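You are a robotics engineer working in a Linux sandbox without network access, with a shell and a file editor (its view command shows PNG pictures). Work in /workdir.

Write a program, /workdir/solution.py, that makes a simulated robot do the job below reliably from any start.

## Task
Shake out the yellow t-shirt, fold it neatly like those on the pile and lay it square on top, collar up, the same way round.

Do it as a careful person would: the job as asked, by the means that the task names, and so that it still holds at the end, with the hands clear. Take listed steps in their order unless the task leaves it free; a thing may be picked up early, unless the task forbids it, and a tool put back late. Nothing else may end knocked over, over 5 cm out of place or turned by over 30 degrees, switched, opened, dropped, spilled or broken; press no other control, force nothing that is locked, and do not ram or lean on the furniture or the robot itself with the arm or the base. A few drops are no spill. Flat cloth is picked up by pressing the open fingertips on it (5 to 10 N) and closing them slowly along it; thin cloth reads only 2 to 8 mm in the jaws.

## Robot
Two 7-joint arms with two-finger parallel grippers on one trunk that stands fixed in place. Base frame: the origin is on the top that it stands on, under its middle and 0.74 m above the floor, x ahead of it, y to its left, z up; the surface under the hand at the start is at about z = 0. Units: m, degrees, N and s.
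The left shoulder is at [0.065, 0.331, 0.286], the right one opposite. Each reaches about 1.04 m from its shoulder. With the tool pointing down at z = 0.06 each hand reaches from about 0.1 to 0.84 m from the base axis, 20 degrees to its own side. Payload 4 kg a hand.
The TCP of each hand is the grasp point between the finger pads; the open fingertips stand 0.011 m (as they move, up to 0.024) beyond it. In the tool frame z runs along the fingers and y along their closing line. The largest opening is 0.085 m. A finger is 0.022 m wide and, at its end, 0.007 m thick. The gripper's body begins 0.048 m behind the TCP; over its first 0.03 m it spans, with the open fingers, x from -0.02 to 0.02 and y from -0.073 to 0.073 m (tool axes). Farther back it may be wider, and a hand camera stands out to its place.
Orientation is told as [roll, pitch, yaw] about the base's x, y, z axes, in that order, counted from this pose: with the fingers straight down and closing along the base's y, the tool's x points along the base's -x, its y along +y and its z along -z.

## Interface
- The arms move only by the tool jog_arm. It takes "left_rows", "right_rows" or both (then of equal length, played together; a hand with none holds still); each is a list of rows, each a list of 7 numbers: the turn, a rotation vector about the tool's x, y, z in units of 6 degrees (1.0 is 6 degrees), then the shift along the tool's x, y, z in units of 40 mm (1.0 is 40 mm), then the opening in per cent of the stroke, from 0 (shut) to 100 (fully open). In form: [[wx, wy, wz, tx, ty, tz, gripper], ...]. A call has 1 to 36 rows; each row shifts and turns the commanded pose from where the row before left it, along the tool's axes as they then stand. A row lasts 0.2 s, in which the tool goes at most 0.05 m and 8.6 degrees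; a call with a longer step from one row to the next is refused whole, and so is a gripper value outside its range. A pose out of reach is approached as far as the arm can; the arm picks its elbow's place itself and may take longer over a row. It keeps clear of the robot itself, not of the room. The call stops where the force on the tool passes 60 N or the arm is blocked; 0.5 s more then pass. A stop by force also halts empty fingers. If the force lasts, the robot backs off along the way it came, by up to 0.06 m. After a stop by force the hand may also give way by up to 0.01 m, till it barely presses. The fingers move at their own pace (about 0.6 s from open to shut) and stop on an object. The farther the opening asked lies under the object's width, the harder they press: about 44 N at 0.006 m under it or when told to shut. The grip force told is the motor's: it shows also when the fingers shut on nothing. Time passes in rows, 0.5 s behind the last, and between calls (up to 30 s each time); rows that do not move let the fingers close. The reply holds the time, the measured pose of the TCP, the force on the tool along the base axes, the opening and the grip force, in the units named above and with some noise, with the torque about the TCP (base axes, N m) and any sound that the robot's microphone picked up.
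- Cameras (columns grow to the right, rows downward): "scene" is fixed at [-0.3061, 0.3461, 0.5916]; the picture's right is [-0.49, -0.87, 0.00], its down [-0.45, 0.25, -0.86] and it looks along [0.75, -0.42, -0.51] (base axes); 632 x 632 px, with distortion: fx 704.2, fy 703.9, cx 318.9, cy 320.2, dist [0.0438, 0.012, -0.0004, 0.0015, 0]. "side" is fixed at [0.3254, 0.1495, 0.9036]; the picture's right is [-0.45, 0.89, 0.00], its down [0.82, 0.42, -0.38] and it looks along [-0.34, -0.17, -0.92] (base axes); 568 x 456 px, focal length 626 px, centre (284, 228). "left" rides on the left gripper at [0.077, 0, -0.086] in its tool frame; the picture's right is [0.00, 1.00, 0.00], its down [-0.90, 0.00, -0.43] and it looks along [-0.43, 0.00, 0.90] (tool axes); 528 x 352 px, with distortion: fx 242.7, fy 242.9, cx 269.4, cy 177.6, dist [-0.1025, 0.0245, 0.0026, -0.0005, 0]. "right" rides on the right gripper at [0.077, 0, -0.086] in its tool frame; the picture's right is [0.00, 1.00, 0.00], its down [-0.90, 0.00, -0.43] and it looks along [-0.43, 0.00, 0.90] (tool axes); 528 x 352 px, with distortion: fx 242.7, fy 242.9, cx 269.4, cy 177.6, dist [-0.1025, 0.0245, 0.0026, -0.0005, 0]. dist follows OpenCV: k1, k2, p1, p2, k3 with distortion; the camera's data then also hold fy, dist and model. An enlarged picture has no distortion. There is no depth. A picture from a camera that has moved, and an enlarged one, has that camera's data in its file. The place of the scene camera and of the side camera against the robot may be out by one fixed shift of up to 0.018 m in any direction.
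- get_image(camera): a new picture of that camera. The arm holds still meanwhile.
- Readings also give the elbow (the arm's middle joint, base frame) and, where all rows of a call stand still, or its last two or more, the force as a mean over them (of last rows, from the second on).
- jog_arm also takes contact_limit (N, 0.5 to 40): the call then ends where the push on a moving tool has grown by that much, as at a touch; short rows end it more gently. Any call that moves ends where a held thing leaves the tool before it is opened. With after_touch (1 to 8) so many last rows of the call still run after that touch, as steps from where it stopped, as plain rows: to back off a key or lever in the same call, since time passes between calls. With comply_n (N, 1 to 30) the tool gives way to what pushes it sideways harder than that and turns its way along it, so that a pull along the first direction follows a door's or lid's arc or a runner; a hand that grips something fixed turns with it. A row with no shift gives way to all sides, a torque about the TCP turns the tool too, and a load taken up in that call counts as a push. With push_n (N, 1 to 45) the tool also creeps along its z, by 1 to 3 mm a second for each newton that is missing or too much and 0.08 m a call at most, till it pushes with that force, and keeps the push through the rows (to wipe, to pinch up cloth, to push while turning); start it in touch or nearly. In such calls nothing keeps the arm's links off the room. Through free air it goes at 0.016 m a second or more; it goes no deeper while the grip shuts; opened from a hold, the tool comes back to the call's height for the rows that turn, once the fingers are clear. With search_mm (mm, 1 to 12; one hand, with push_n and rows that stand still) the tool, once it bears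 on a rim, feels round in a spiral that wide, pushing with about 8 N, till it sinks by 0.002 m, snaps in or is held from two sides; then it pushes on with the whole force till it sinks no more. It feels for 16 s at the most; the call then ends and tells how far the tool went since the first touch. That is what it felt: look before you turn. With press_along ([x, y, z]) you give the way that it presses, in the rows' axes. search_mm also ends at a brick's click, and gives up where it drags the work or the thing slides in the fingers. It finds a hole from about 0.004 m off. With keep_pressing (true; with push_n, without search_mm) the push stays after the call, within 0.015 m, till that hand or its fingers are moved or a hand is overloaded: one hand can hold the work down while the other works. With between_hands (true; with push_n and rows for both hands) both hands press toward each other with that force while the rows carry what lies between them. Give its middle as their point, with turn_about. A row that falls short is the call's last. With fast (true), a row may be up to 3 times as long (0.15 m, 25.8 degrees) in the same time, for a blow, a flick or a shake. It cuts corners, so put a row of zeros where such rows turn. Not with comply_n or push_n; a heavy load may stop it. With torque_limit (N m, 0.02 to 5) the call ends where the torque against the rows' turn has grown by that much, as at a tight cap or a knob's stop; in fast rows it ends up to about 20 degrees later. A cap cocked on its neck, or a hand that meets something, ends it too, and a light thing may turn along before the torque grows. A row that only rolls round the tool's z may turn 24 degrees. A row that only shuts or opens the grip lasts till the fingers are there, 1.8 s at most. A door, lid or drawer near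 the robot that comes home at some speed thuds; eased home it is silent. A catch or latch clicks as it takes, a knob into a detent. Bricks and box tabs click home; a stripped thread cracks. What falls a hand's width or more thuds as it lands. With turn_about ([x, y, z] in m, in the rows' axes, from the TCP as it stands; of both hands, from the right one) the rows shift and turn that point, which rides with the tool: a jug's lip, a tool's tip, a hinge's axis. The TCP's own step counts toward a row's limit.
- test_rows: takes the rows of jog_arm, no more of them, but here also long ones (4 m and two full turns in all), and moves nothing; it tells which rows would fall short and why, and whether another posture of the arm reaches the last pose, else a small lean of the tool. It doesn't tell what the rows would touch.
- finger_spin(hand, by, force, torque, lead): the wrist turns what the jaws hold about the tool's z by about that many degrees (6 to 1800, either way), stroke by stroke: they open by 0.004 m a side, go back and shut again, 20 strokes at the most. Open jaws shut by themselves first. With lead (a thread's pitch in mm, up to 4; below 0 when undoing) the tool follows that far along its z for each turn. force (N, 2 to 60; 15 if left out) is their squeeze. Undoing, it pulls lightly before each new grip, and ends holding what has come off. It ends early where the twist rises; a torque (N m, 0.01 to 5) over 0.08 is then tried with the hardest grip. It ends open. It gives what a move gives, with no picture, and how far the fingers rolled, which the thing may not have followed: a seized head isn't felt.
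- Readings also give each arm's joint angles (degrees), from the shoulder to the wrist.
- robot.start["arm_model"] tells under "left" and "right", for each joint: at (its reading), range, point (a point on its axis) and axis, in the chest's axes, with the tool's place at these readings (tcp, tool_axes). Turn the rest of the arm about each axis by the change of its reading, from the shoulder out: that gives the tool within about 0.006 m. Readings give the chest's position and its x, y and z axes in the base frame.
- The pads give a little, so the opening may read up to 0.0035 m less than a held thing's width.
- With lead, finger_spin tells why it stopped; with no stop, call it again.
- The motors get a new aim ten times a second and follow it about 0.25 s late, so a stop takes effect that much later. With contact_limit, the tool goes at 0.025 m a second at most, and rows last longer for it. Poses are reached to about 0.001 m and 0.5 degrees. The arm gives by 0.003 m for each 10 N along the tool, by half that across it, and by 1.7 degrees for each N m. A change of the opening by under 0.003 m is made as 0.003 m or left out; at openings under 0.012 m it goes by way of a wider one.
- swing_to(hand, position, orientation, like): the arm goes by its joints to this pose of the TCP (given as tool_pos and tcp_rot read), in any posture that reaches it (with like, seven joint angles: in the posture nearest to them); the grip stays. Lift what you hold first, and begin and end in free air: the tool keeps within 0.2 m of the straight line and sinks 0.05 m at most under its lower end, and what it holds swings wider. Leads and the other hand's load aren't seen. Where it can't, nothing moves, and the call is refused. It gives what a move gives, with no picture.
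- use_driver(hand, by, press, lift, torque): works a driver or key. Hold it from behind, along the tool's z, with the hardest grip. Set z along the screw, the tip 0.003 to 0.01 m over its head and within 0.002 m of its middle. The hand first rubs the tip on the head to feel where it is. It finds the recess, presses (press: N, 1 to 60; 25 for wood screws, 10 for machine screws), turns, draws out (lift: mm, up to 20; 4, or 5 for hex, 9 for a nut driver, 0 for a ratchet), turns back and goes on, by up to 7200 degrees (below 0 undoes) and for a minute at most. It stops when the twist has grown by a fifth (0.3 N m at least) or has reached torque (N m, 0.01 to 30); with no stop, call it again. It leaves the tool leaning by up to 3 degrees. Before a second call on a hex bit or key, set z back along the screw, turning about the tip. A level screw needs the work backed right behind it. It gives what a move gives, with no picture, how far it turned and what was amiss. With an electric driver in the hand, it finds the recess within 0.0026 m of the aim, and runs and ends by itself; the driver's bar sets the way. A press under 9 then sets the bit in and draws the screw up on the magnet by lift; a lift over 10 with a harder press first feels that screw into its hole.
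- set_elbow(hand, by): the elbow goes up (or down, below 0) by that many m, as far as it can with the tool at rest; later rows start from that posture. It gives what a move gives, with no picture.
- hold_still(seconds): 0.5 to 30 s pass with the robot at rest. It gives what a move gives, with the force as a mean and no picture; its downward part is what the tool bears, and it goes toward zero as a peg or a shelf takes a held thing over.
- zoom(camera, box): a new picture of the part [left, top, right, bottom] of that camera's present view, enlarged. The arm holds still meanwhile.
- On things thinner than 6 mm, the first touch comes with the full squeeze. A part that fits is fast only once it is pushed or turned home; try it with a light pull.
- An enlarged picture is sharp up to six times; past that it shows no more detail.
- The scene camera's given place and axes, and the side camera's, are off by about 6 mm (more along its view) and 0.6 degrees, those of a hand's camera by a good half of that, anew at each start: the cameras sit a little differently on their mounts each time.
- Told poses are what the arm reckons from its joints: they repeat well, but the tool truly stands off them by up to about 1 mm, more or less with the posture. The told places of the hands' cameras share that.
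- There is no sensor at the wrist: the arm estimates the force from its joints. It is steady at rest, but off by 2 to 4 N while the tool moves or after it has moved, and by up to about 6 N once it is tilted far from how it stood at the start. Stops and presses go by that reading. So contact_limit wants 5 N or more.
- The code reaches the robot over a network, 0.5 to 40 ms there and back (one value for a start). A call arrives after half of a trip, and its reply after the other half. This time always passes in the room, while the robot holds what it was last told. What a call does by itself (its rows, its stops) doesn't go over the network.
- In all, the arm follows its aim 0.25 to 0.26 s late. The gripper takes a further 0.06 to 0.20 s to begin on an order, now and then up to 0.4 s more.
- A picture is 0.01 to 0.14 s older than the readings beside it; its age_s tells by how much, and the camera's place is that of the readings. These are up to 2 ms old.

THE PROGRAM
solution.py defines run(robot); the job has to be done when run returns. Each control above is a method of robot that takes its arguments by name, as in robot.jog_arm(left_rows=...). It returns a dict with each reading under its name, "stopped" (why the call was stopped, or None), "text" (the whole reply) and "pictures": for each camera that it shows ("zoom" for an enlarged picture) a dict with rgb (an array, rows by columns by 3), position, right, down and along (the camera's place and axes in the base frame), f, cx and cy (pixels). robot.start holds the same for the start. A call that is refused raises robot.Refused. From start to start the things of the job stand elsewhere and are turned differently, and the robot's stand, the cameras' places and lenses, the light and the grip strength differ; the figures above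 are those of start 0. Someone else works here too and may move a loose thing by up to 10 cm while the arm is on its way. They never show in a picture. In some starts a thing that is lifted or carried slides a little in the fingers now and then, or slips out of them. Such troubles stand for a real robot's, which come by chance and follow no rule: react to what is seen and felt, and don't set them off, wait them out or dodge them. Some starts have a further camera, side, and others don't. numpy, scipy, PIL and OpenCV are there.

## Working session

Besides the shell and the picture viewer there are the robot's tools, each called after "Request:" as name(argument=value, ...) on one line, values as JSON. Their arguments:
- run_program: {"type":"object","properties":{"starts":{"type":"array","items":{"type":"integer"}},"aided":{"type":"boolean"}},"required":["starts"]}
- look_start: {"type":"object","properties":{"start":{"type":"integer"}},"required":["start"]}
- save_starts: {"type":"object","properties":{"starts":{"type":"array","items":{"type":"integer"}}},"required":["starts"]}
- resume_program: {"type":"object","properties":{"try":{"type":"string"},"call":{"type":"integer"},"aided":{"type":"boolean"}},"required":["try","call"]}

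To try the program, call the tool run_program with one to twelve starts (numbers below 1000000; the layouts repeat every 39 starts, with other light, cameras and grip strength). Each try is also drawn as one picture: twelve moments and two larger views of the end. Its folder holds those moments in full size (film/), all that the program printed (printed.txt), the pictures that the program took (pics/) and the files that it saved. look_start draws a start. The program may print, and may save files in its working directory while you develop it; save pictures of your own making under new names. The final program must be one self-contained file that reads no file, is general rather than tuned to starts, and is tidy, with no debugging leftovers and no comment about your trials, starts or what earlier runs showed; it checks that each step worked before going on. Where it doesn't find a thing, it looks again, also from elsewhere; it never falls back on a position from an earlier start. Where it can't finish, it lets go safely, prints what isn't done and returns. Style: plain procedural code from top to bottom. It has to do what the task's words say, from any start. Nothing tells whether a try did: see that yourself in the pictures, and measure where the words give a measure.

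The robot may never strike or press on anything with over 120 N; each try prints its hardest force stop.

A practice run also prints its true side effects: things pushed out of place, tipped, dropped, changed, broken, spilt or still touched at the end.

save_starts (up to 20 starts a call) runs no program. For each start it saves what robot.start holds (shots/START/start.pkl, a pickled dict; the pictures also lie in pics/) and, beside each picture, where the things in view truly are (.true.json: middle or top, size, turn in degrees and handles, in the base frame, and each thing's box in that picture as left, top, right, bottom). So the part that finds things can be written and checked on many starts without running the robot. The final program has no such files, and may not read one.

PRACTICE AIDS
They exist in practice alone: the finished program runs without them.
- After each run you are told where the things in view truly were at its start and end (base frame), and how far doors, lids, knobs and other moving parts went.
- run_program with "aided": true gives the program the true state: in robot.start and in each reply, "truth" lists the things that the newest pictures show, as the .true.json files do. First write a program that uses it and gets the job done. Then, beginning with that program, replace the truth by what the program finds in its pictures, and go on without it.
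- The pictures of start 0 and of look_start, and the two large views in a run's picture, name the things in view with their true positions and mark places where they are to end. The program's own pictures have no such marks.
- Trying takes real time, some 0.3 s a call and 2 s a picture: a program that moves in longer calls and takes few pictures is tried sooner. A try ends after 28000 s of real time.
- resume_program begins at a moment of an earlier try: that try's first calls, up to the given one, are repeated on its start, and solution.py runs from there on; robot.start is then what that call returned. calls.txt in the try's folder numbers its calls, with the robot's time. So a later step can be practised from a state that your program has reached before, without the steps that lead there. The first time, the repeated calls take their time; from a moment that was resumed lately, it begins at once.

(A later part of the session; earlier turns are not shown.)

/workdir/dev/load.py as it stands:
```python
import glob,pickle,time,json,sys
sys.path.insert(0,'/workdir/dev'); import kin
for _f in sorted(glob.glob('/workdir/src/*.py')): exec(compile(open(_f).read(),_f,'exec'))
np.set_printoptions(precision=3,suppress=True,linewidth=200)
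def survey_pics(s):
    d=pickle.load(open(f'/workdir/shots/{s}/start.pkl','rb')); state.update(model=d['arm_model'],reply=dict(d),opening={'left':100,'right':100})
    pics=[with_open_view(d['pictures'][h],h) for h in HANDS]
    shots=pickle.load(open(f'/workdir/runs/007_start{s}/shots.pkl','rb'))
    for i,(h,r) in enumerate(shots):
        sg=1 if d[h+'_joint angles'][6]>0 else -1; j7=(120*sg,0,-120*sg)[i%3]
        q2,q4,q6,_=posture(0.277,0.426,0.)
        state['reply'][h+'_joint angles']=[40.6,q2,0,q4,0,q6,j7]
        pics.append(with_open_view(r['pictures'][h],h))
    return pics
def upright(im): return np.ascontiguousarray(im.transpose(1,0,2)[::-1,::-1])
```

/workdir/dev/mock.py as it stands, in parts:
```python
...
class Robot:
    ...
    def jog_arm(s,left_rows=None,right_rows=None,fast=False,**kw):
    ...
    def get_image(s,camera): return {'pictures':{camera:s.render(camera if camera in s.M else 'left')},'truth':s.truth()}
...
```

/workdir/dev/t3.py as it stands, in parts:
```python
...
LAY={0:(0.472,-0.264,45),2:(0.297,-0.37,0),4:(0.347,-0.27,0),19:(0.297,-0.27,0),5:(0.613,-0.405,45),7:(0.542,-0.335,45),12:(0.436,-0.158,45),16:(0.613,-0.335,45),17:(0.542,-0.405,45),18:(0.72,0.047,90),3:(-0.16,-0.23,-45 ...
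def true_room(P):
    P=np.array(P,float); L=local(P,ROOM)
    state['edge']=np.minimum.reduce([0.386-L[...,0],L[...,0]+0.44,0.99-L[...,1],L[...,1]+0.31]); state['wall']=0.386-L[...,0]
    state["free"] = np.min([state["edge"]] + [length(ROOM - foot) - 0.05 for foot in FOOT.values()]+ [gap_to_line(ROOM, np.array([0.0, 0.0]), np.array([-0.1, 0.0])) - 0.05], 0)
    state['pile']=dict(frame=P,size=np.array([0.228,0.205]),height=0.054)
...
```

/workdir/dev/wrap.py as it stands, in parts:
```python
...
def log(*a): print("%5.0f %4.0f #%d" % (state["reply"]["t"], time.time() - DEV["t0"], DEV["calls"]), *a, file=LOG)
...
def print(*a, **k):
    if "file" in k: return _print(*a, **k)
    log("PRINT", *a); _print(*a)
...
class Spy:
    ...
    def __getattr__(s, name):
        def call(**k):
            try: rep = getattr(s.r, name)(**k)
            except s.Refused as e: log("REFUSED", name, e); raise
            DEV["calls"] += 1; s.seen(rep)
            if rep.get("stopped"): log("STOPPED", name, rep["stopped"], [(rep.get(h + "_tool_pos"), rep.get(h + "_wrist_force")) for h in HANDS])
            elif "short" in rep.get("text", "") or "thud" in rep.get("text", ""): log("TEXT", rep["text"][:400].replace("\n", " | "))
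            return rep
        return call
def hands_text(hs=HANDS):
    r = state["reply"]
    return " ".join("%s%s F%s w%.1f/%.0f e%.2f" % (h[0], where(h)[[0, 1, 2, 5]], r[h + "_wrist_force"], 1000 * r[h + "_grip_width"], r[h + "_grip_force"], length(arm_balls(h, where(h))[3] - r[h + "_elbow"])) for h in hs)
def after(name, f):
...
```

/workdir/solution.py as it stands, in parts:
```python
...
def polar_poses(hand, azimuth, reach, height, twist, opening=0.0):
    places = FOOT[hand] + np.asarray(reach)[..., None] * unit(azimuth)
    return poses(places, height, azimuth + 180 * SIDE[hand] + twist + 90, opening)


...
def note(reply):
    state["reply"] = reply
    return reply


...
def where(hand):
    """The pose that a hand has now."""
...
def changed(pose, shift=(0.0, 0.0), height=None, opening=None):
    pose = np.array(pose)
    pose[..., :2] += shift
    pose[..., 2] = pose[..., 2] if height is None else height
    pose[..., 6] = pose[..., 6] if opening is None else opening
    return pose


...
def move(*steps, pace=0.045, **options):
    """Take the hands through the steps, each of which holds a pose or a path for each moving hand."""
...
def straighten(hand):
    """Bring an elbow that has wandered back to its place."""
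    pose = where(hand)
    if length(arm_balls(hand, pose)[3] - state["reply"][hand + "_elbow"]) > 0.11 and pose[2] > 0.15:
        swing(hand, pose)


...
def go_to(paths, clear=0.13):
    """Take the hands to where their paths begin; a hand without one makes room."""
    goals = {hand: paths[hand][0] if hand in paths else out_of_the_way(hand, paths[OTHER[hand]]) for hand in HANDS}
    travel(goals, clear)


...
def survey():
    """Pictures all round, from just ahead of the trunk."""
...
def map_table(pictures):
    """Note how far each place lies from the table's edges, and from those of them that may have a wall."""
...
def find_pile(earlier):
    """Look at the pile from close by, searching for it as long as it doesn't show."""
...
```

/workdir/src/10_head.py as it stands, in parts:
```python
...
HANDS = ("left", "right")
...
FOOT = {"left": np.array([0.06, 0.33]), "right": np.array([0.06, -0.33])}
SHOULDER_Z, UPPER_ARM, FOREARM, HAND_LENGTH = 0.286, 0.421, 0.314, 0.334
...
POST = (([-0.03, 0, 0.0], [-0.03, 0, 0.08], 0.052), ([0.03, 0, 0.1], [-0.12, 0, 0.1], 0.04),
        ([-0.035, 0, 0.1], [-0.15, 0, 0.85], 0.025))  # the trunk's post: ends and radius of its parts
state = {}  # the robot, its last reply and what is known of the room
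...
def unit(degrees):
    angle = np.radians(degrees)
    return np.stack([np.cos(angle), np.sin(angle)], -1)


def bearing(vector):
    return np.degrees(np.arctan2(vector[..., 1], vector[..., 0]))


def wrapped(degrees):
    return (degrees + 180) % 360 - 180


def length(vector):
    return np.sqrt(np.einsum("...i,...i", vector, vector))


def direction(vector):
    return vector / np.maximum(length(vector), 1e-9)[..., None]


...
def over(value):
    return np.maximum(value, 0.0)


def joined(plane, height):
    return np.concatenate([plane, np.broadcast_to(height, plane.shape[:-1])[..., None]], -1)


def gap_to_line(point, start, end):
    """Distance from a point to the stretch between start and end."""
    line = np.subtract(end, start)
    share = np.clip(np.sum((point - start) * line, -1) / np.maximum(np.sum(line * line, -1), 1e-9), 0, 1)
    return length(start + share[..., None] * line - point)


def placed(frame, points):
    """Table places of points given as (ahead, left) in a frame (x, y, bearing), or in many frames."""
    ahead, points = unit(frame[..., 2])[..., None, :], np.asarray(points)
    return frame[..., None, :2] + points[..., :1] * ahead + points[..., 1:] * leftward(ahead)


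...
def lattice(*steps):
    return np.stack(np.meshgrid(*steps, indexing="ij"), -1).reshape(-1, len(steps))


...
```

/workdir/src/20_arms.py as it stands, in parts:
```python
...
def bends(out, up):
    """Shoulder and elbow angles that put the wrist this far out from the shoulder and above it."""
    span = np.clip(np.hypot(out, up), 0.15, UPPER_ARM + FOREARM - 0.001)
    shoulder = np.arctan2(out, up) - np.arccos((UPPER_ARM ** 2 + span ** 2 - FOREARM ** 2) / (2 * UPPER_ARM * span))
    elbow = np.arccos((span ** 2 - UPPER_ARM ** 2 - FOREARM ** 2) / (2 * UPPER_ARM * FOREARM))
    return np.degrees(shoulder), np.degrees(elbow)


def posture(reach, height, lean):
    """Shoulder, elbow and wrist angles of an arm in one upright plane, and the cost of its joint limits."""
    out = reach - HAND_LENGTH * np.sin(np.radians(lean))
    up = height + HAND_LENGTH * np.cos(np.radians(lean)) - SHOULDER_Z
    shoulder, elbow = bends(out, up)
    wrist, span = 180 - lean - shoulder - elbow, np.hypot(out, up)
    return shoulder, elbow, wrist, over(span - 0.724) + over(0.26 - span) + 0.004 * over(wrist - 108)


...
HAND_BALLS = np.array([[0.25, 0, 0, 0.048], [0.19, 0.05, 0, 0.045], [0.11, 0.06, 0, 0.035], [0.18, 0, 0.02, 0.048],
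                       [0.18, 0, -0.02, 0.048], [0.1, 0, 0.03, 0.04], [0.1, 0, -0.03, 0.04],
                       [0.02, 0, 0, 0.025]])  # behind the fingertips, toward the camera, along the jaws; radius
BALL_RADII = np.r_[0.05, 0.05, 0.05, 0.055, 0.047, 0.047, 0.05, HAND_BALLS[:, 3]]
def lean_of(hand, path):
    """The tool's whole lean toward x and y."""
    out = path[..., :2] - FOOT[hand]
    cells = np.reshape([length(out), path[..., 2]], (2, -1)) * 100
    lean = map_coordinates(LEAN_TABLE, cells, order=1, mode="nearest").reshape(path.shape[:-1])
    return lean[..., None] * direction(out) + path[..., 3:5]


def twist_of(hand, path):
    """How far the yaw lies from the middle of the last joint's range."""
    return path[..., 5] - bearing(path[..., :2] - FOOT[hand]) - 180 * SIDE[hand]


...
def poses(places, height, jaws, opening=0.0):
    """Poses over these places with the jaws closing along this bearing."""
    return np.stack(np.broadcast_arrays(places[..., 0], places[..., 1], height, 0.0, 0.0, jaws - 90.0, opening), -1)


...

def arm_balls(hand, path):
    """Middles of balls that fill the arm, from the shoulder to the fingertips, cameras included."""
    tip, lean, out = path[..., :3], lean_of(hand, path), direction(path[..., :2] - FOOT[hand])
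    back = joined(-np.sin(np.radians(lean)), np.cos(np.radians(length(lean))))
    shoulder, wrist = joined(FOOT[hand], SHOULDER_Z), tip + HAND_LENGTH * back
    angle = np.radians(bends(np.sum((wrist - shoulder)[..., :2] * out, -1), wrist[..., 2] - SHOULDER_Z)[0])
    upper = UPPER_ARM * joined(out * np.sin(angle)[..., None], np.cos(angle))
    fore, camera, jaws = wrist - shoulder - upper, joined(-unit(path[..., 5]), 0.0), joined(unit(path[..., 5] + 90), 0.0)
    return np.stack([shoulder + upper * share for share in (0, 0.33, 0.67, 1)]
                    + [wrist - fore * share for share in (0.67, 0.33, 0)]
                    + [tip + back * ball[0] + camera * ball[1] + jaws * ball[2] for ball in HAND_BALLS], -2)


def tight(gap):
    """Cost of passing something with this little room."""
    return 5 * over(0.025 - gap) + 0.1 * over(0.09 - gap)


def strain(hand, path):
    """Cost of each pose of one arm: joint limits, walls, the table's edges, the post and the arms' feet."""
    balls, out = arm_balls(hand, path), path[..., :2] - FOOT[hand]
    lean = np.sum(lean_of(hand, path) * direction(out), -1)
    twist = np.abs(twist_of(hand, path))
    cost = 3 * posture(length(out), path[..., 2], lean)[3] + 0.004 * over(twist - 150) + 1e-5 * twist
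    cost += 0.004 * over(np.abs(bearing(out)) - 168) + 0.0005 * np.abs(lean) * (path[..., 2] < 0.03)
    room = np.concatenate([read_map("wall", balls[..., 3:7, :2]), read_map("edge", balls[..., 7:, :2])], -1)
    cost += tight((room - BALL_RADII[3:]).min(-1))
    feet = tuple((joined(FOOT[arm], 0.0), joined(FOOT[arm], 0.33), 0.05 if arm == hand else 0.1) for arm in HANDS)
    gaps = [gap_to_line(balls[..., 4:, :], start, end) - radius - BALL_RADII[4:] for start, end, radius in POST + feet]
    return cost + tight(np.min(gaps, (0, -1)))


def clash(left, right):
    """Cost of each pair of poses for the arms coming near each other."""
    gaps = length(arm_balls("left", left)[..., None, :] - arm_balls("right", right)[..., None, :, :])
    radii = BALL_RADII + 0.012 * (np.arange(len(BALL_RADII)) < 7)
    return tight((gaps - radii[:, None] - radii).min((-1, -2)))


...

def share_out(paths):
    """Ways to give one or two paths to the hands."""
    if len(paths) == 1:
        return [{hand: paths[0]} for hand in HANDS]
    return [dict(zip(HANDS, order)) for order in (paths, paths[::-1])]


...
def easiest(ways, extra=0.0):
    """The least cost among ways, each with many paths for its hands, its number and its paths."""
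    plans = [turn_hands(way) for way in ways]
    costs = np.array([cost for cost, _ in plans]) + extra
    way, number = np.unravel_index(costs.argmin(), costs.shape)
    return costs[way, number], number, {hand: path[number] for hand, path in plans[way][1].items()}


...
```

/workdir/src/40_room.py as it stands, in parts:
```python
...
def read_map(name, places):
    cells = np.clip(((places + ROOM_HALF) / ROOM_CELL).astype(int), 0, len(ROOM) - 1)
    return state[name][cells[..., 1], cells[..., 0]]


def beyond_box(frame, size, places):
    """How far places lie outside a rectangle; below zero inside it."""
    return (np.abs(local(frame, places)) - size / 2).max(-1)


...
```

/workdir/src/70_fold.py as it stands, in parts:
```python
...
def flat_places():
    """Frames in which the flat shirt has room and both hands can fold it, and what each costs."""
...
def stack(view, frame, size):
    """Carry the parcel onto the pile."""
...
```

```bash
cd /workdir && cat dev/t3.py && cat dev/mock.py | head -100 && python3 - <<'EOF'
import pickle,json,glob
for s in range(39):
    f=glob.glob(f'/workdir/shots/{s}/pics/*.true.json'); T={}
    for g in f:
        d=json.load(open(g))
        for t in (d if isinstance(d,list) else d.get('things',d.get('truth',[]))): T[t['name']]=t
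    r=T.get('folded red t-shirt'); y=T.get('yellow t-shirt')
    print(s, r and (r['centre'][:2], r['yaw']), y and y['centre'][:2])
EOF
```

```text
# planner on true layouts
exec(open('/workdir/dev/load.py').read())
LAY={0:(0.472,-0.264,45),2:(0.297,-0.37,0),4:(0.347,-0.27,0),19:(0.297,-0.27,0),5:(0.613,-0.405,45),7:(0.542,-0.335,45),12:(0.436,-0.158,45),16:(0.613,-0.335,45),17:(0.542,-0.405,45),18:(0.72,0.047,90),3:(-0.16,-0.23,-45),27:(-0.28,-0.04,-90)}
def true_room(P):
    P=np.array(P,float); L=local(P,ROOM)
    state['edge']=np.minimum.reduce([0.386-L[...,0],L[...,0]+0.44,0.99-L[...,1],L[...,1]+0.31]); state['wall']=0.386-L[...,0]
    state["free"] = np.min([state["edge"]] + [length(ROOM - foot) - 0.05 for foot in FOOT.values()]+ [gap_to_line(ROOM, np.array([0.0, 0.0]), np.array([-0.1, 0.0])) - 0.05], 0)
    state['pile']=dict(frame=P,size=np.array([0.228,0.205]),height=0.054)
SHAPE=np.array([[0,.17],[.25,.17],[.24,.21],[.32,.26],[.39,.16],[.43,.06],[.43,-.06],[.39,-.16],[.32,-.26],[.24,-.21],[.25,-.17],[0,-.17]])
def canvas():
    pts=grid([0.3,0,0],0.65,0.003); im=np.zeros(pts.shape[:2]+(3,),np.uint8); im[read_map('free',pts)>0]=(90,110,140); im[beyond_box(state['pile']['frame'],state['pile']['size'],pts)<0]=(200,60,60)
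    return im,lambda p:np.int32((p-pts[0,0])/0.003)
if __name__=='__main__':
  ims=[]
  for s,P in LAY.items():
    true_room(P); t=time.time(); frames,cost=flat_places(); t1=time.time()-t
    im,px=canvas(); out=[]
    for side,col in ((1,(255,255,0)),(-1,(0,255,0))):
        ac=across_of(unit(frames[:,2]+90*side))
        w=laying(frames,[(np.array([0.35,0.15]),0.),(np.array([0.35,-0.15]),0.)],ac,0.3,0.41)
        w={h:p[:,3:] for h,p in w.items()}
        c,n,paths=easiest([w],cost); out.append((round(c,3),round(cost[n],3),frames[n]))
        cv2.polylines(im,[px(placed(frames[n],SHAPE))],True,col,1)
    print(s,len(frames),'best fold cost',cost[0].round(3),frames[0],out,round(t1,1),round(time.time()-t,1))
    im=upright(im); cv2.putText(im,str(s),(5,25),0,0.8,(255,255,255),2); ims.append(im)
  cv2.imwrite('v/a.png',np.vstack([np.hstack(ims[i:i+4]) for i in (0,4,8)])[:,:,::-1])
# kinematic mock with a crude renderer and scripted cloth: catches crashes and reach errors without the simulator
import sys,os,pickle,json,time,numpy as np,cv2
sys.path.insert(0,'/workdir/dev'); import kin
from scipy.spatial.transform import Rotation as Rot
PILES={3:(-0.16,-0.23,-45),9:(-0.16,-0.5,-45),27:(-0.28,-0.04,-90),23:(0.97,0.047,90),30:(0.87,0.047,90),28:(0.613,-0.335,45)}
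SHAPE=np.array([[0,.17],[.25,.17],[.24,.21],[.32,.26],[.39,.16],[.43,.06],[.43,-.06],[.39,-.16],[.32,-.26],[.24,-.21],[.25,-.17],[0,-.17]])
class Robot:
    class Refused(Exception): pass
    def __init__(s,st,g):
        s.G=g; s.start=pickle.load(open(f'/workdir/shots/{st}/start.pkl','rb')); s.M=s.start['arm_model']; s.t=0; s.awake=0
        T={t['name']:t for c in ('left','right','scene') for t in json.load(open(f'/workdir/shots/{st}/pics/000_{c}.true.json'))['things']}
        r=T.get('folded red t-shirt'); s.P=np.array(PILES.get(st) or (*r['centre'][:2],r['yaw']+90),float)
        c=np.array(T['yellow t-shirt']['centre'][:2]); s.poly=c+0.1*g['unit'](np.arange(0,360,30)); s.own=np.tile(c,(4,1)); s.neck=c; s.z=0.02
        s.q={h:np.array(s.start[h+'_joint angles']) for h in s.M}; s.g={h:0.085 for h in s.M}
        s.c={h:kin.fk(s.M[h],s.q[h])[:2] for h in s.M}; s.rays={}; s.cam={h:s.start['pictures'][h] for h in s.M}
        s.start=dict(s.rep(),arm_model=s.M,pictures={h:s.render(h) for h in s.M})
    def render(s,h):
        G=s.G; p=dict(s.cam[h]); c,R=s.c[h]; a=np.arctan2(.43,.9); C=np.array([[0,1,0],[-np.cos(a),0,-np.sin(a)],[-np.sin(a),0,np.cos(a)]])@R.T
        p.update(position=c+R@[0.077,0,-0.086],right=C[0],down=C[1],along=C[2])
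        if h not in s.rays:
            uv=np.float32(np.indices((352,528))[::-1].reshape(2,-1).T); K=np.array([[p['f'],0,p['cx']],[0,p['fy'],p['cy']],[0,0,1]])
            s.rays[h]=np.c_[cv2.undistortPoints(uv[:,None],K,np.array(p['dist']))[:,0],np.ones(len(uv))]
        d=s.rays[h]@C; d[:,2]=np.minimum(d[:,2],-1e-3)
        hit=lambda z:p['position'][:2]+d[:,:2]*((z-p['position'][2])/d[:,2])[:,None]
        L=G['local'](s.P,hit(0)); im=np.tile(np.uint8([110,65,35]),(len(d),1)); im[L[:,0]>0.4]=(150,130,105)
        im[(L[:,0]<0.386)&(L[:,0]>-0.44)&(L[:,1]<0.99)&(L[:,1]>-0.31)]=(80,100,125)
        L=G['local'](s.P,hit(0.055)); m=(np.abs(L[:,0])<0.114)&(np.abs(L[:,1])<0.102); im[m]=(150,60,50); im[m&(np.abs(np.hypot(L[:,0]-0.105,L[:,1])-0.055)<0.003)]=(135,54,45)
        M=cv2.fillPoly(np.zeros((1300,1300),np.uint8),[np.int32((s.poly+1.3)/0.002)],1); k=np.clip((hit(s.z)+1.3)/0.002,0,1299).astype(int); im[M[k[:,1],k[:,0]]>0]=(190,135,35)
        p['rgb']=im.reshape(352,528,3); return p
    def truth(s): return [dict(name='yellow t-shirt',own_corners=np.c_[s.own,np.zeros(4)].round(3).tolist(),neck=[*s.neck.round(3),0],lies_open=0,top_z=0)]
    def rep(s):
        r={'t':round(s.t,1),'text':'','stopped':None,'chest position':[0,0,0.2858],'truth':s.truth()}
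        for h in s.M:
            p,R,pts,_=kin.fk(s.M[h],s.q[h]); r[h+'_tool_pos']=p.tolist(); r[h+'_tcp_rot']=Rot.from_matrix(R@kin.R0).as_euler('xyz',degrees=True).tolist()
            r[h+'_joint angles']=s.q[h].tolist(); r[h+'_grip_width']=max(s.g[h],0.004); r[h+'_elbow']=pts[3].tolist(); r[h+'_wrist_force']=0; r[h+'_grip_force']=0
        return r
    def jog_arm(s,left_rows=None,right_rows=None,fast=False,**kw):
        R_={h:r for h,r in (('left',left_rows),('right',right_rows)) if r is not None}; n=len(next(iter(R_.values()))); assert 1<=n<=36 and all(len(r)==n for r in R_.values()); stop=None; said=set()
        if 'contact_limit' in kw: n=1; stop='touch'; R_={h:[[*(0.3*np.array(r[0][:6])),r[0][6]]] for h,r in R_.items()}
        for i in range(n):
            for h,rows in R_.items():
                p,R=s.c[h]; w=np.array(rows[i]); k=3 if fast else 1
                assert np.linalg.norm(w[:3])*6<=8.6*k and np.linalg.norm(w[3:6])*0.04<=0.05*k and 0<=w[6]<=100,w
                p=p+R@w[3:6]*0.04; R=R@Rot.from_rotvec(w[:3]*6,degrees=True).as_matrix(); q=s.q[h].copy(); q[[2,4]]*=0.85
                s.q[h],e=kin.ik(s.M[h],q,p,R); s.g[h]=w[6]*0.00085; s.c[h]=(p,R)
                if e>0.004 and h not in said: print('MOCK short',s.t,h,p.round(2),s.q[h].round()); said.add(h)
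            G=s.G; A={}
            for h in s.M:
                p,R,pts,_=kin.fk(s.M[h],s.q[h]); A[h]=np.vstack([np.linspace(pts[1],pts[3],5),np.linspace(pts[3],pts[5],4),np.linspace(pts[5],p-0.08*R[:,2],4),p+R@[0.07,0,-0.086],p+R@[0.06,0,-0.17]])
                wall=0.40-G['local'](s.P,A[h][3:,:2])[:,0].max()-0.045; post=G['gap_to_line'](A[h],np.array([-0.035,0,0.1]),np.array([-0.15,0,0.85])).min()-0.07
                if min(wall,post)<0.015 and 'w' not in said: print('MOCK wall/post',s.t,h,round(wall,3),round(post,3),p.round(2)); said.add('w')
            gap=np.linalg.norm(A['left'][:,None]-A['right'],axis=-1).min()-0.095
            if gap<0.02 and 'a' not in said: print('MOCK arms',s.t,round(gap,3),s.c['left'][0].round(2),s.c['right'][0].round(2)); said.add('a')
        if 'push_n' in kw:
            for h in R_:
                p,R=s.c[h]; p=p-[0,0,0.009]; s.c[h]=(p,R); s.q[h]=kin.ik(s.M[h],s.q[h],p,R)[0]
        s.t+=0.5+0.2*n
        if min(s.g.values())==0: s.awake+=0.5+0.2*n
        return dict(s.rep(),stopped=stop)
    def swing_to(s,hand,position,orientation,like):
        R=Rot.from_euler('xyz',orientation,degrees=True).as_matrix()@kin.R0
        s.q[hand],e=kin.ik(s.M[hand],like,np.array(position),R); s.c[hand]=(np.array(position),R); s.t+=5
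        if e>0.004 or np.abs(s.q[hand]-like).max()>15: print('MOCK swing',hand,position,e,s.q[hand].round(),np.round(like))
        return s.rep()
    def get_image(s,camera): return {'pictures':{camera:s.render(camera if camera in s.M else 'left')},'truth':s.truth()}
    def zoom(s,camera,box): p=s.render(camera); return {'pictures':{'zoom':p}}
    def hold_still(s,seconds): return s.rep()
def script(g,R):
    placed,st=g['placed'],g['state']; rel=g['release']; S={'n':0}
    def release(hands,onward,*a,**k):
        import inspect; names=[f.function for f in inspect.stack()]; P=np.array([g['where'](h)[:2] for h in hands]); fr=np.r_[P.mean(0),g['bearing'](-np.array(onward))]; R.z=0.004
        if 'lay_in_line' in names:
            R.poly=placed(fr,[[-.02,0],[.2,.06],[.48,0],[.2,-.06]]); R.own=np.tile(placed(fr,[[.2,0]]),(4,1))
        elif 'shake_and_lay' in names and g['length'](P[0]-P[1])>0.36:
            R.poly=placed(fr,[[-.01,.25],[.06,.17],[.32,.17],[.32,-.17],[.06,-.17],[-.01,-.25]]); R.own=placed(fr,[[.32,.17],[.32,-.17],[0,-.25],[0,.25]])
        elif 'shake_and_lay' in names:
            S['f']=fr=np.r_[placed(fr,[[-0.03,0]])[0],fr[2]]; R.poly=placed(fr,SHAPE); R.own=placed(fr,[[0,-.17],[0,.17],[.32,.26],[.32,-.26]]); R.neck=placed(fr,[[.43,0]])[0]; S['n']=0
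        elif 'fold_over' in names:
            L=g['local'](S['f'],R.poly); S['n']+=1; mid=g['local'](S['f'],P.mean(0)+np.array(onward)*-9)
            if S['n']<3: L[:,1]=np.minimum(L[:,1],.103) if mid[1]>0 else np.maximum(L[:,1],-.103)
            else: L[:,0]=np.maximum(L[:,0],.2)
            R.poly=placed(S['f'],L)
        else:
            R.poly=placed(fr,[[-.04,.1],[.19,.1],[.19,-.1],[-.04,-.1]]); R.z=0.075; print('placed',len(hands),'hands',g['local'](R.P,R.poly).round(3).tolist())
        rel(hands,onward,*a,**k)
    g['release']=release
if __name__=='__main__':
  src=open('/workdir/solution.py').read()
  for st in map(int,sys.argv[1:]):
    os.makedirs(f'/tmp/mock_start{st}',exist_ok=True); os.chdir(f'/tmp/mock_start{st}'); t=time.time(); print('== start',st)
    g={}; exec(compile(src,'/workdir/solution.py','exec'),g); R=Robot(st,g); script(g,R); g['run'](R); print('sim time',round(R.t),'holding',round(R.awake),'real',round(time.time()-t))
0 ([0.472, -0.264], -45.0) [0.197, 0.039]
1 ([0.297, -0.37], -90.0) [0.316, 0.133]
2 ([0.297, -0.37], -90.0) [0.389, 0.078]
3 None [0.251, 0.087]
4 ([0.347, -0.27], -90.0) [0.378, 0.223]
5 ([0.613, -0.405], -45.0) [0.368, -0.081]
6 ([0.613, -0.405], -45.0) [0.373, -0.054]
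7 ([0.542, -0.335], -45.0) [0.206, -0.028]
8 ([0.297, -0.32], -90.0) [0.394, 0.146]
9 None [0.263, -0.144]
10 ([0.297, -0.37], -90.0) [0.314, 0.099]
11 ([0.347, -0.32], -90.0) [0.401, 0.138]
12 ([0.436, -0.158], -45.0) [0.105, 0.184]
13 ([0.347, -0.32], -90.0) [0.367, 0.113]
14 ([0.542, -0.335], -45.0) [0.266, -0.048]
15 ([0.613, -0.405], -45.0) [0.323, -0.081]
16 ([0.613, -0.335], -45.0) [0.359, 0.048]
17 ([0.542, -0.405], -45.0) [0.291, -0.123]
18 ([0.72, 0.047], 0.0) [0.279, 0.113]
19 ([0.297, -0.27], -90.0) [0.366, 0.17]
20 ([0.613, -0.405], -45.0) [0.283, -0.082]
21 ([0.542, -0.405], -45.0) [0.26, -0.082]
22 ([0.297, -0.42], -90.0) [0.393, 0.069]
23 None [0.501, 0.077]
24 ([0.347, -0.42], -90.0) [0.418, 0.046]
25 ([0.347, -0.32], -90.0) [0.444, 0.117]
26 ([0.297, -0.32], -90.0) [0.298, 0.184]
27 None [0.263, -0.068]
28 None [0.39, -0.003]
29 ([0.297, -0.32], -90.0) [0.387, 0.123]
30 None [0.362, 0.081]
31 ([0.297, -0.37], -90.0) [0.378, 0.132]
32 ([0.347, -0.27], -90.0) [0.438, 0.204]
33 ([0.347, -0.42], -90.0) [0.451, 0.044]
34 ([0.347, -0.32], -90.0) [0.357, 0.156]
35 ([0.347, -0.42], -90.0) [0.42, 0.054]
36 ([0.542, -0.335], -45.0) [0.275, 0.074]
37 ([0.347, -0.42], -90.0) [0.435, 0.026]
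38 ([0.613, -0.335], -45.0) [0.294, -0.014]
```

```bash
cd /workdir && python3 - <<'EOF'
import re
p='src/20_arms.py'; s=open(p).read()
old=s[s.index("def arm_balls"):s.index("def clash")]
new='''def arm_balls(hand, path):
    """Middles of balls that fill the arm, from the shoulder to the fingertips, cameras included."""
    tip, lean = path[..., :3], np.radians(lean_of(hand, path))
    back = joined(-direction(lean) * np.sin(length(lean))[..., None], np.cos(length(lean)))
    shoulder, wrist = joined(FOOT[hand], SHOULDER_Z), tip + HAND_LENGTH * back
    out = wrist[..., :2] - FOOT[hand]
    angle = np.radians(bends(length(out), wrist[..., 2] - SHOULDER_Z)[0])
    upper = UPPER_ARM * joined(direction(out) * np.sin(angle)[..., None], np.cos(angle))
    fore, camera, jaws = wrist - shoulder - upper, joined(-unit(path[..., 5]), 0.0), joined(unit(path[..., 5] + 90), 0.0)
    return np.stack([shoulder + upper * share for share in (0, 0.33, 0.67, 1)]
                    + [wrist - fore * share for share in (0.67, 0.33, 0)]
                    + [tip + back * ball[0] + camera * ball[1] + jaws * ball[2] for ball in HAND_BALLS], -2)


def tight(gap):
    """Cost of passing something with this little room."""
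    return 5 * over(0.025 - gap) + 0.1 * over(0.09 - gap)


def strain(hand, path):
    """Cost of each pose of one arm: joint limits, walls, the table's edges, the pile, the post and the arms' feet."""
    balls, twist = arm_balls(hand, path), np.abs(twist_of(hand, path))
    shoulder, elbow, wrist, tip = (balls[..., n, :] for n in (0, 3, 6, -1))
    bend = np.degrees(np.arccos(np.clip(np.sum(direction(wrist - elbow) * direction(tip - wrist), -1), -1, 1)))
    cost = 3 * limits(length(wrist - shoulder), bend) + 0.004 * over(twist - 150) + 1e-5 * twist
    cost += 0.004 * over(np.abs(bearing(wrist - shoulder)) - 168) + 0.0005 * length(lean_of(hand, path)) * (path[..., 2] < 0.03)
    room = np.concatenate([read_map("wall", balls[..., 2:7, :2]), read_map("edge", balls[..., 7:, :2])], -1)
    cost += tight((room - BALL_RADII[2:]).min(-1))
    if "pile" in state:
        pile = state["pile"]
        cost += 5 * over(0.055 - beyond_box(pile["frame"], pile["size"], path[..., :2])) * (path[..., 2] < pile["height"])
    feet = tuple((joined(FOOT[arm], 0.0), joined(FOOT[arm], 0.33), 0.05 if arm == hand else 0.07) for arm in HANDS)
    gaps = [gap_to_line(balls[..., 4:, :], start, end) - radius - BALL_RADII[4:] for start, end, radius in POST + feet]
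    return cost + tight(np.min(gaps, (0, -1)))


'''
s=s.replace(old,new)
s=s.replace('''def posture(reach, height, lean):''','''def limits(span, bend):
    """Cost of this span from shoulder to wrist and this bend of the wrist."""
    return over(span - 0.724) + over(0.26 - span) + 0.004 * over(bend - 108)


def posture(reach, height, lean):''')
s=s.replace('''    wrist, span = 180 - lean - shoulder - elbow, np.hypot(out, up)
    return shoulder, elbow, wrist, over(span - 0.724) + over(0.26 - span) + 0.004 * over(wrist - 108)
''','''    wrist = 180 - lean - shoulder - elbow
    return shoulder, elbow, wrist, limits(np.hypot(out, up), wrist)
''')
s=s.replace('''def share_out(paths):''','''def pose_costs(paths):
    cost = sum(strain(hand, path) for hand, path in paths.items())
    return cost + clash(paths["left"], paths["right"]) if len(paths) == 2 else cost


def eased(paths):
    """The paths with the tools tilted, pose by pose, wherever that gives the arms more room."""
    paths, nudges = dict(paths), np.zeros((9, 1, 7))
    nudges[:, 0, 3:5] = lattice([0, -3, 3], [0, -3, 3])
    for hand in list(paths) * 12:
        tried, tilts = paths[hand] + nudges, np.pad(paths[hand][:, 3:5], ((1, 1), (0, 0)), "edge")
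        change = length(tried[..., 3:5] - tilts[2:]) ** 2 + length(tried[..., 3:5] - tilts[:-2]) ** 2
        cost = pose_costs({**paths, hand: tried}) + 3e-4 * length(tried[..., 3:5]) + 1e-5 * change
        paths[hand] = tried[cost.argmin(0), np.arange(tried.shape[1])]
    return paths


def share_out(paths):''')
open(p,'w').write(s)
EOF
cat > dev/t4.py <<'EOF'
exec(open('/workdir/dev/t3.py').read().split("if __name__")[0])
LAY.update({22:(0.297,-0.42,0),8:(0.297,-0.32,0),24:(0.347,-0.42,0),9:(-0.16,-0.5,-45),23:(0.97,0.047,90),30:(0.87,0.047,90)})
def carrying(frames, hang, half, turns):
    pile = state["pile"]; top = pile["height"] + 0.008
    angles = np.radians([90, 70, 50, 30, 5]); end = -pile["size"][0] / 2
    lay = placed(pile["frame"], np.c_[np.r_[end, end + hang * np.cos(angles), end + hang + 0.035], np.zeros(7)])
    heights = np.r_[0, 0.08, hang, [top + hang + 0.04] * 4, top + hang * np.sin(angles), top + 0.02]
    lift = placed(frames, [[0, 0], [-0.02, 0], [-hang / 2, 0]])
    share = np.r_[0, 0, 0, 0.25, 0.5, 0.75, np.ones(7)]
    middles = np.concatenate([lift, lift[:, -1:] + share[3:6, None] * (lay[0] - lift[:, -1:]), np.broadcast_to(lay, (len(frames), 7, 2))], 1)
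    ahead = frames[:, 2:] + share * (wrapped(pile["frame"][2] - frames[:, 2:] - 180) + turns)
    return [poses(middles + side * half * unit(ahead + 90), heights, ahead) for side in (1, -1)]
for s,P in LAY.items():
    true_room(P); t=time.time(); frames,cost=flat_places()
    fr=frames[:150].copy(); fr[:,:2]=placed(fr,[[0.41,0]])[:,0]
    ways=[w for turn in (0,360,-360) for w in share_out(carrying(fr,0.185,0.08,turn))]
    c,n,paths=easiest(ways,cost[:150]); t1=time.time()
    e=eased(paths)
    print(s,frames[n],'fold %.3f (best %.3f) raw %.3f eased %.3f'%(cost[n],cost[0],c-cost[n],pose_costs(e).sum()),pose_costs(e).round(2),'%.1f %.1f'%(t1-t,time.time()-t1))
    if s in (22,8,19): print(np.c_[e['left'][:,:6],e['right'][:,:6]].round(2))
EOF
python3 dev/t4.py
```

```text
0 [   0.525    0.065 -170.   ] fold 0.860 (best 0.242) raw 1.040 eased 0.120 [0.04 0.01 0.01 0.01 0.01 0.01 0.01 0.   0.01 0.01 0.01 0.01 0.01] 1.3 0.1
2 [   0.465    0.265 -120.   ] fold 0.080 (best 0.079) raw 0.984 eased 0.105 [0.01 0.01 0.01 0.01 0.01 0.01 0.01 0.01 0.01 0.01 0.01 0.01 0.01] 1.8 0.1
4 [  0.645   0.105 170.   ] fold 0.144 (best 0.067) raw 0.408 eased 0.341 [0.08 0.07 0.03 0.   0.   0.01 0.05 0.05 0.02 0.01 0.   0.   0.  ] 1.8 0.1
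19 [   0.465    0.345 -110.   ] fold 0.098 (best 0.091) raw 0.617 eased 0.105 [0.01 0.01 0.01 0.01 0.01 0.01 0.01 0.01 0.01 0.01 0.01 0.01 0.01] 1.8 0.1
[[   0.25   -0.01    0.      3.      0.    160.      0.4    -0.07    0.      0.      0.   -200.  ]
 [   0.26    0.01    0.08    3.      0.    160.      0.41   -0.05    0.08    0.      0.   -200.  ]
 [   0.28    0.07    0.18    3.      0.    160.      0.43    0.02    0.18    0.      0.   -200.  ]
 [   0.25    0.02    0.29    3.     -3.    142.5     0.38   -0.08    0.29    0.      0.   -217.5 ]
 [   0.22   -0.05    0.29    3.     -3.    125.      0.32   -0.18    0.29    0.      0.   -235.  ]
 [   0.2    -0.11    0.29    0.     -3.    107.5     0.25   -0.27    0.29    0.      0.   -252.5 ]
 [   0.18   -0.19    0.29   -3.     -6.     90.      0.18   -0.35    0.29   -3.      3.   -270.  ]
 [   0.18   -0.19    0.25   -3.     -6.     90.      0.18   -0.35    0.25   -9.      9.   -270.  ]
 [   0.25   -0.19    0.24    0.     -3.     90.      0.25   -0.35    0.24   -3.      6.   -270.  ]
 [   0.3    -0.19    0.2     0.     -3.     90.      0.3    -0.35    0.2     0.      3.   -270.  ]
 [   0.34   -0.19    0.15    0.     -3.     90.      0.34   -0.35    0.15    0.      3.   -270.  ]
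 [   0.37   -0.19    0.08    0.     -3.     90.      0.37   -0.35    0.08    0.      3.   -270.  ]
 [   0.4    -0.19    0.08    0.     -3.     90.      0.4    -0.35    0.08    0.      3.   -270.  ]]
5 [   0.565   -0.035 -150.   ] fold 0.070 (best 0.069) raw 0.173 eased 0.054 [0.02 0.01 0.01 0.01 0.01 0.   0.   0.   0.   0.   0.   0.   0.  ] 1.5 0.1
7 [   0.525    0.065 -150.   ] fold 0.102 (best 0.080) raw 0.409 eased 0.083 [0.02 0.01 0.01 0.01 0.01 0.   0.   0.   0.   0.   0.   0.01 0.01] 1.4 0.1
12 [   0.145    0.485 -120.   ] fold 1.154 (best 0.516) raw 0.867 eased 0.133 [0.04 0.01 0.02 0.01 0.01 0.01 0.01 0.01 0.01 0.01 0.01 0.01 0.01] 1.3 0.1
16 [   0.625    0.025 -160.   ] fold 0.095 (best 0.064) raw 0.221 eased 0.063 [0.01 0.01 0.01 0.01 0.01 0.   0.   0.   0.   0.   0.   0.   0.  ] 1.7 0.1
17 [   0.525    0.005 -150.   ] fold 0.104 (best 0.101) raw 0.316 eased 0.071 [0.02 0.01 0.01 0.01 0.01 0.   0.   0.   0.   0.   0.   0.   0.  ] 1.3 0.1
18 [   0.565    0.005 -180.   ] fold 0.224 (best 0.066) raw 2.583 eased 0.166 [0.06 0.03 0.01 0.01 0.01 0.01 0.01 0.01 0.01 0.01 0.01 0.01 0.01] 1.7 0.1
3 [  0.585   0.145 160.   ] fold 0.154 (best 0.106) raw 3.858 eased 1.285 [0.02 0.01 0.01 0.01 0.1  0.31 0.07 0.08 0.05 0.02 0.01 0.31 0.3 ] 1.7 0.1
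27 [ 0.225 -0.075 40.   ] fold 0.107 (best 0.072) raw 2.636 eased 0.151 [0.02 0.01 0.01 0.01 0.01 0.01 0.02 0.02 0.02 0.01 0.01 0.01 0.01] 1.7 0.1
22 [   0.465    0.365 -110.   ] fold 0.103 (best 0.077) raw 0.845 eased 0.098 [0.01 0.01 0.01 0.01 0.01 0.01 0.01 0.01 0.01 0.01 0.01 0.01 0.01] 1.7 0.1
[[   0.25    0.01    0.      3.      0.    160.      0.4    -0.05    0.      0.      0.   -200.  ]
 [   0.26    0.03    0.08    3.      0.    160.      0.41   -0.03    0.08    0.      0.   -200.  ]
 [   0.28    0.09    0.18    3.      0.    160.      0.43    0.04    0.18    0.      0.   -200.  ]
 [   0.25   -0.01    0.29    3.     -3.    142.5     0.38   -0.1     0.29    0.      0.   -217.5 ]
 [   0.22   -0.11    0.29    3.     -6.    125.      0.32   -0.24    0.29    0.      0.   -235.  ]
 [   0.2    -0.22    0.29   -6.     -9.    107.5     0.25   -0.37    0.29    0.      0.   -252.5 ]
 [   0.18   -0.34    0.29  -21.     -6.     90.      0.18   -0.5     0.29    0.      0.   -270.  ]
 [   0.18   -0.34    0.25  -27.     -6.     90.      0.18   -0.5     0.25    0.      0.   -270.  ]
 [   0.25   -0.34    0.24  -12.     -6.     90.      0.25   -0.5     0.24    0.      0.   -270.  ]
 [   0.3    -0.34    0.2    -3.     -3.     90.      0.3    -0.5     0.2     0.      0.   -270.  ]
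 [   0.34   -0.34    0.15    0.      0.     90.      0.34   -0.5     0.15    0.      0.   -270.  ]
 [   0.37   -0.34    0.08    0.      0.     90.      0.37   -0.5     0.08    0.      0.   -270.  ]
 [   0.4    -0.34    0.08    0.      0.     90.      0.4    -0.5     0.08    0.      0.   -270.  ]]
8 [   0.465    0.285 -120.   ] fold 0.077 (best 0.076) raw 0.531 eased 0.108 [0.01 0.01 0.01 0.01 0.01 0.01 0.01 0.02 0.01 0.01 0.01 0.01 0.01] 1.6 0.1
[[   0.19   -0.03    0.      3.      0.    150.      0.33   -0.11    0.      0.      0.   -210.  ]
 [   0.2    -0.01    0.08    3.     -3.    150.      0.34   -0.09    0.08    0.      0.   -210.  ]
 [   0.24    0.05    0.18    3.     -3.    150.      0.38   -0.03    0.18    0.      0.   -210.  ]
 [   0.22   -0.02    0.29    3.     -3.    135.      0.33   -0.13    0.29    0.      0.   -225.  ]
 [   0.2    -0.09    0.29    3.     -3.    120.      0.28   -0.22    0.29    0.      0.   -240.  ]
 [   0.19   -0.16    0.29    0.     -3.    105.      0.23   -0.31    0.29   -3.      3.   -255.  ]
 [   0.18   -0.24    0.29   -3.     -6.     90.      0.18   -0.4     0.29   -3.      3.   -270.  ]
 [   0.18   -0.24    0.25   -3.     -6.     90.      0.18   -0.4     0.25   -3.      3.   -270.  ]
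 [   0.25   -0.24    0.24   -3.     -6.     90.      0.25   -0.4     0.24   -3.      3.   -270.  ]
 [   0.3    -0.24    0.2     0.     -3.     90.      0.3    -0.4     0.2     0.      3.   -270.  ]
 [   0.34   -0.24    0.15    0.     -3.     90.      0.34   -0.4     0.15    0.      3.   -270.  ]
 [   0.37   -0.24    0.08    0.     -3.     90.      0.37   -0.4     0.08    0.      3.   -270.  ]
 [   0.4    -0.24    0.08    0.     -3.     90.      0.4    -0.4     0.08    0.      3.   -270.  ]]
24 [   0.485    0.265 -120.   ] fold 0.063 (best 0.062) raw 0.277 eased 0.090 [0.01 0.01 0.01 0.01 0.01 0.01 0.01 0.01 0.01 0.01 0.01 0.01 0.01] 1.8 0.1
9 [   0.505    0.105 -140.   ] fold 0.113 (best 0.091) raw 2.639 eased 0.358 [0.02 0.01 0.01 0.01 0.2  0.01 0.04 0.01 0.01 0.01 0.01 0.01 0.01] 1.5 0.1
23 [ 0.285 -0.115 30.   ] fold 0.062 (best 0.051) raw 2.156 eased 0.299 [0.01 0.01 0.01 0.01 0.01 0.01 0.08 0.08 0.03 0.01 0.02 0.02 0.01] 1.5 0.1
30 [ 0.285 -0.095 40.   ] fold 0.057 (best 0.051) raw 2.064 eased 0.103 [0.01 0.01 0.01 0.01 0.01 0.01 0.01 0.01 0.01 0.01 0.01 0.01 0.01] 1.6 0.1
```

```bash
cd /workdir && python3 - <<'EOF'
p='dev/wrap.py'; s=open(p).read()
s=s.replace('''log("TEXT", rep["text"][:400].replace("\\n", " | "))''','''log("TEXT", name, " | ".join(l for l in rep["text"].split("\\n") if not l.startswith(("left_", "right_", "chest", "t:", "truth")))[:500], hands_text(HANDS, rep))''')
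s=s.replace('''def hands_text(hs=HANDS):
    r = state["reply"]
''','''def hands_text(hs=HANDS, r=None):
    if r: return " ".join("%s%s q%s" % (h[0], r.get(h + "_tool_pos"), r.get(h + "_joint angles")) for h in hs)
    r = state["reply"]
''')
open(p,'w').write(s)
EOF
cat > dev/e6.py <<'EOF'
def carrying(frames, hang, half, turns):
    pile = state["pile"]; top = pile["height"] + 0.008
    angles = np.radians([90, 70, 50, 30, 5]); end = -pile["size"][0] / 2
    lay = placed(pile["frame"], np.c_[np.r_[end, end + hang * np.cos(angles), end + hang + 0.035], np.zeros(7)])
    heights = np.r_[0, 0.08, hang, [top + hang + 0.04] * 4, top + hang * np.sin(angles), top + 0.02]
    lift = placed(frames, [[0, 0], [-0.02, 0], [-hang / 2, 0]])
    share = np.r_[0, 0, 0, 0.25, 0.5, 0.75, np.ones(7)]
    middles = np.concatenate([lift, lift[:, -1:] + share[3:6, None] * (lay[0] - lift[:, -1:]), np.broadcast_to(lay, (len(frames), 7, 2))], 1)
    ahead = frames[:, 2:] + share * (wrapped(pile["frame"][2] - frames[:, 2:] - 180) + turns)
    return [poses(middles + side * half * unit(ahead + 90), heights, ahead) for side in (1, -1)]
def q(h): return np.round(state["reply"][h + "_joint angles"])
def dev_run(robot):
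    state.update(robot=robot, reply=robot.start, model=robot.start["arm_model"], opening=dict.fromkeys(HANDS, 100.0))
    pictures = survey(); map_table(pictures); find_pile(pictures)
    h = "left"
    go_to({h: polar_poses(h, -35, 0.4, 0.3, 120.0)[None]}); straighten(h); log("start", hands_text([h]), q(h))
    move({h: polar_poses(h, -35, 0.4, 0.3, -120.0)}); log("rolled slowly", hands_text([h]), q(h))
    r = note(robot.set_elbow(hand=h, by=0.1)); log("set_elbow", hands_text([h]), q(h), r["text"][-200:])
    note(robot.jog_arm(left_rows=[[0, 0, -3.9, 0, 0, 0, 0]] * 10)); log("pure roll", hands_text([h]), q(h))
    move({h: polar_poses(h, -60, 0.5, 0.2, -60.0)}); log("moved+rolled", hands_text([h]), q(h))
    r = note(robot.set_elbow(hand=h, by=0.1)); log("set_elbow", hands_text([h]), q(h))
    move({h: polar_poses(h, -10, 0.3, 0.3, -60.0)}); log("moved", hands_text([h]), q(h))
    r = note(robot.set_elbow(hand=h, by=0.1)); log("set_elbow", hands_text([h]), q(h))
    frames, cost = flat_places(); fr = frames[:150].copy(); fr[:, :2] = placed(fr, [[0.41, 0]])[:, 0]
    plans = []
    for turn in (0, 360, -360):
        for w in share_out(carrying(fr, 0.185, 0.08, turn)):
            c, n, paths = easiest([w], cost[:150]); paths = eased(paths); plans.append((pose_costs(paths).sum() + cost[n], n, paths))
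    c, n, paths = min(plans, key=lambda p: p[0]); log("plan", frames[n], c, pose_costs(paths).round(2)); log("\n", np.c_[paths["left"][:, :6], paths["right"][:, :6]].round(2))
    paths = {h: changed(p, height=p[:, 2] + 0.01) for h, p in paths.items()}
    go_to({h: p[2:] for h, p in paths.items()}, 0.2)
    for h in HANDS: note(robot.set_elbow(hand=h, by=0.1))
    for i in range(3, 13):
        try: move({h: p[i] for h, p in paths.items()})
        except Trouble as e: log("trouble", e)
        log(i, hands_text(), [length(where(h)[:3] - paths[h][i, :3]).round(3) for h in HANDS], q("left"), q("right"))
        if i == 7:
            for c in HANDS: robot.get_image(camera=c)
EOF
cat src/*.py dev/wrap.py dev/e6.py > solution.py; python3 -c "compile(open('solution.py').read(),'s','exec')"
```

```text
(no output)
```

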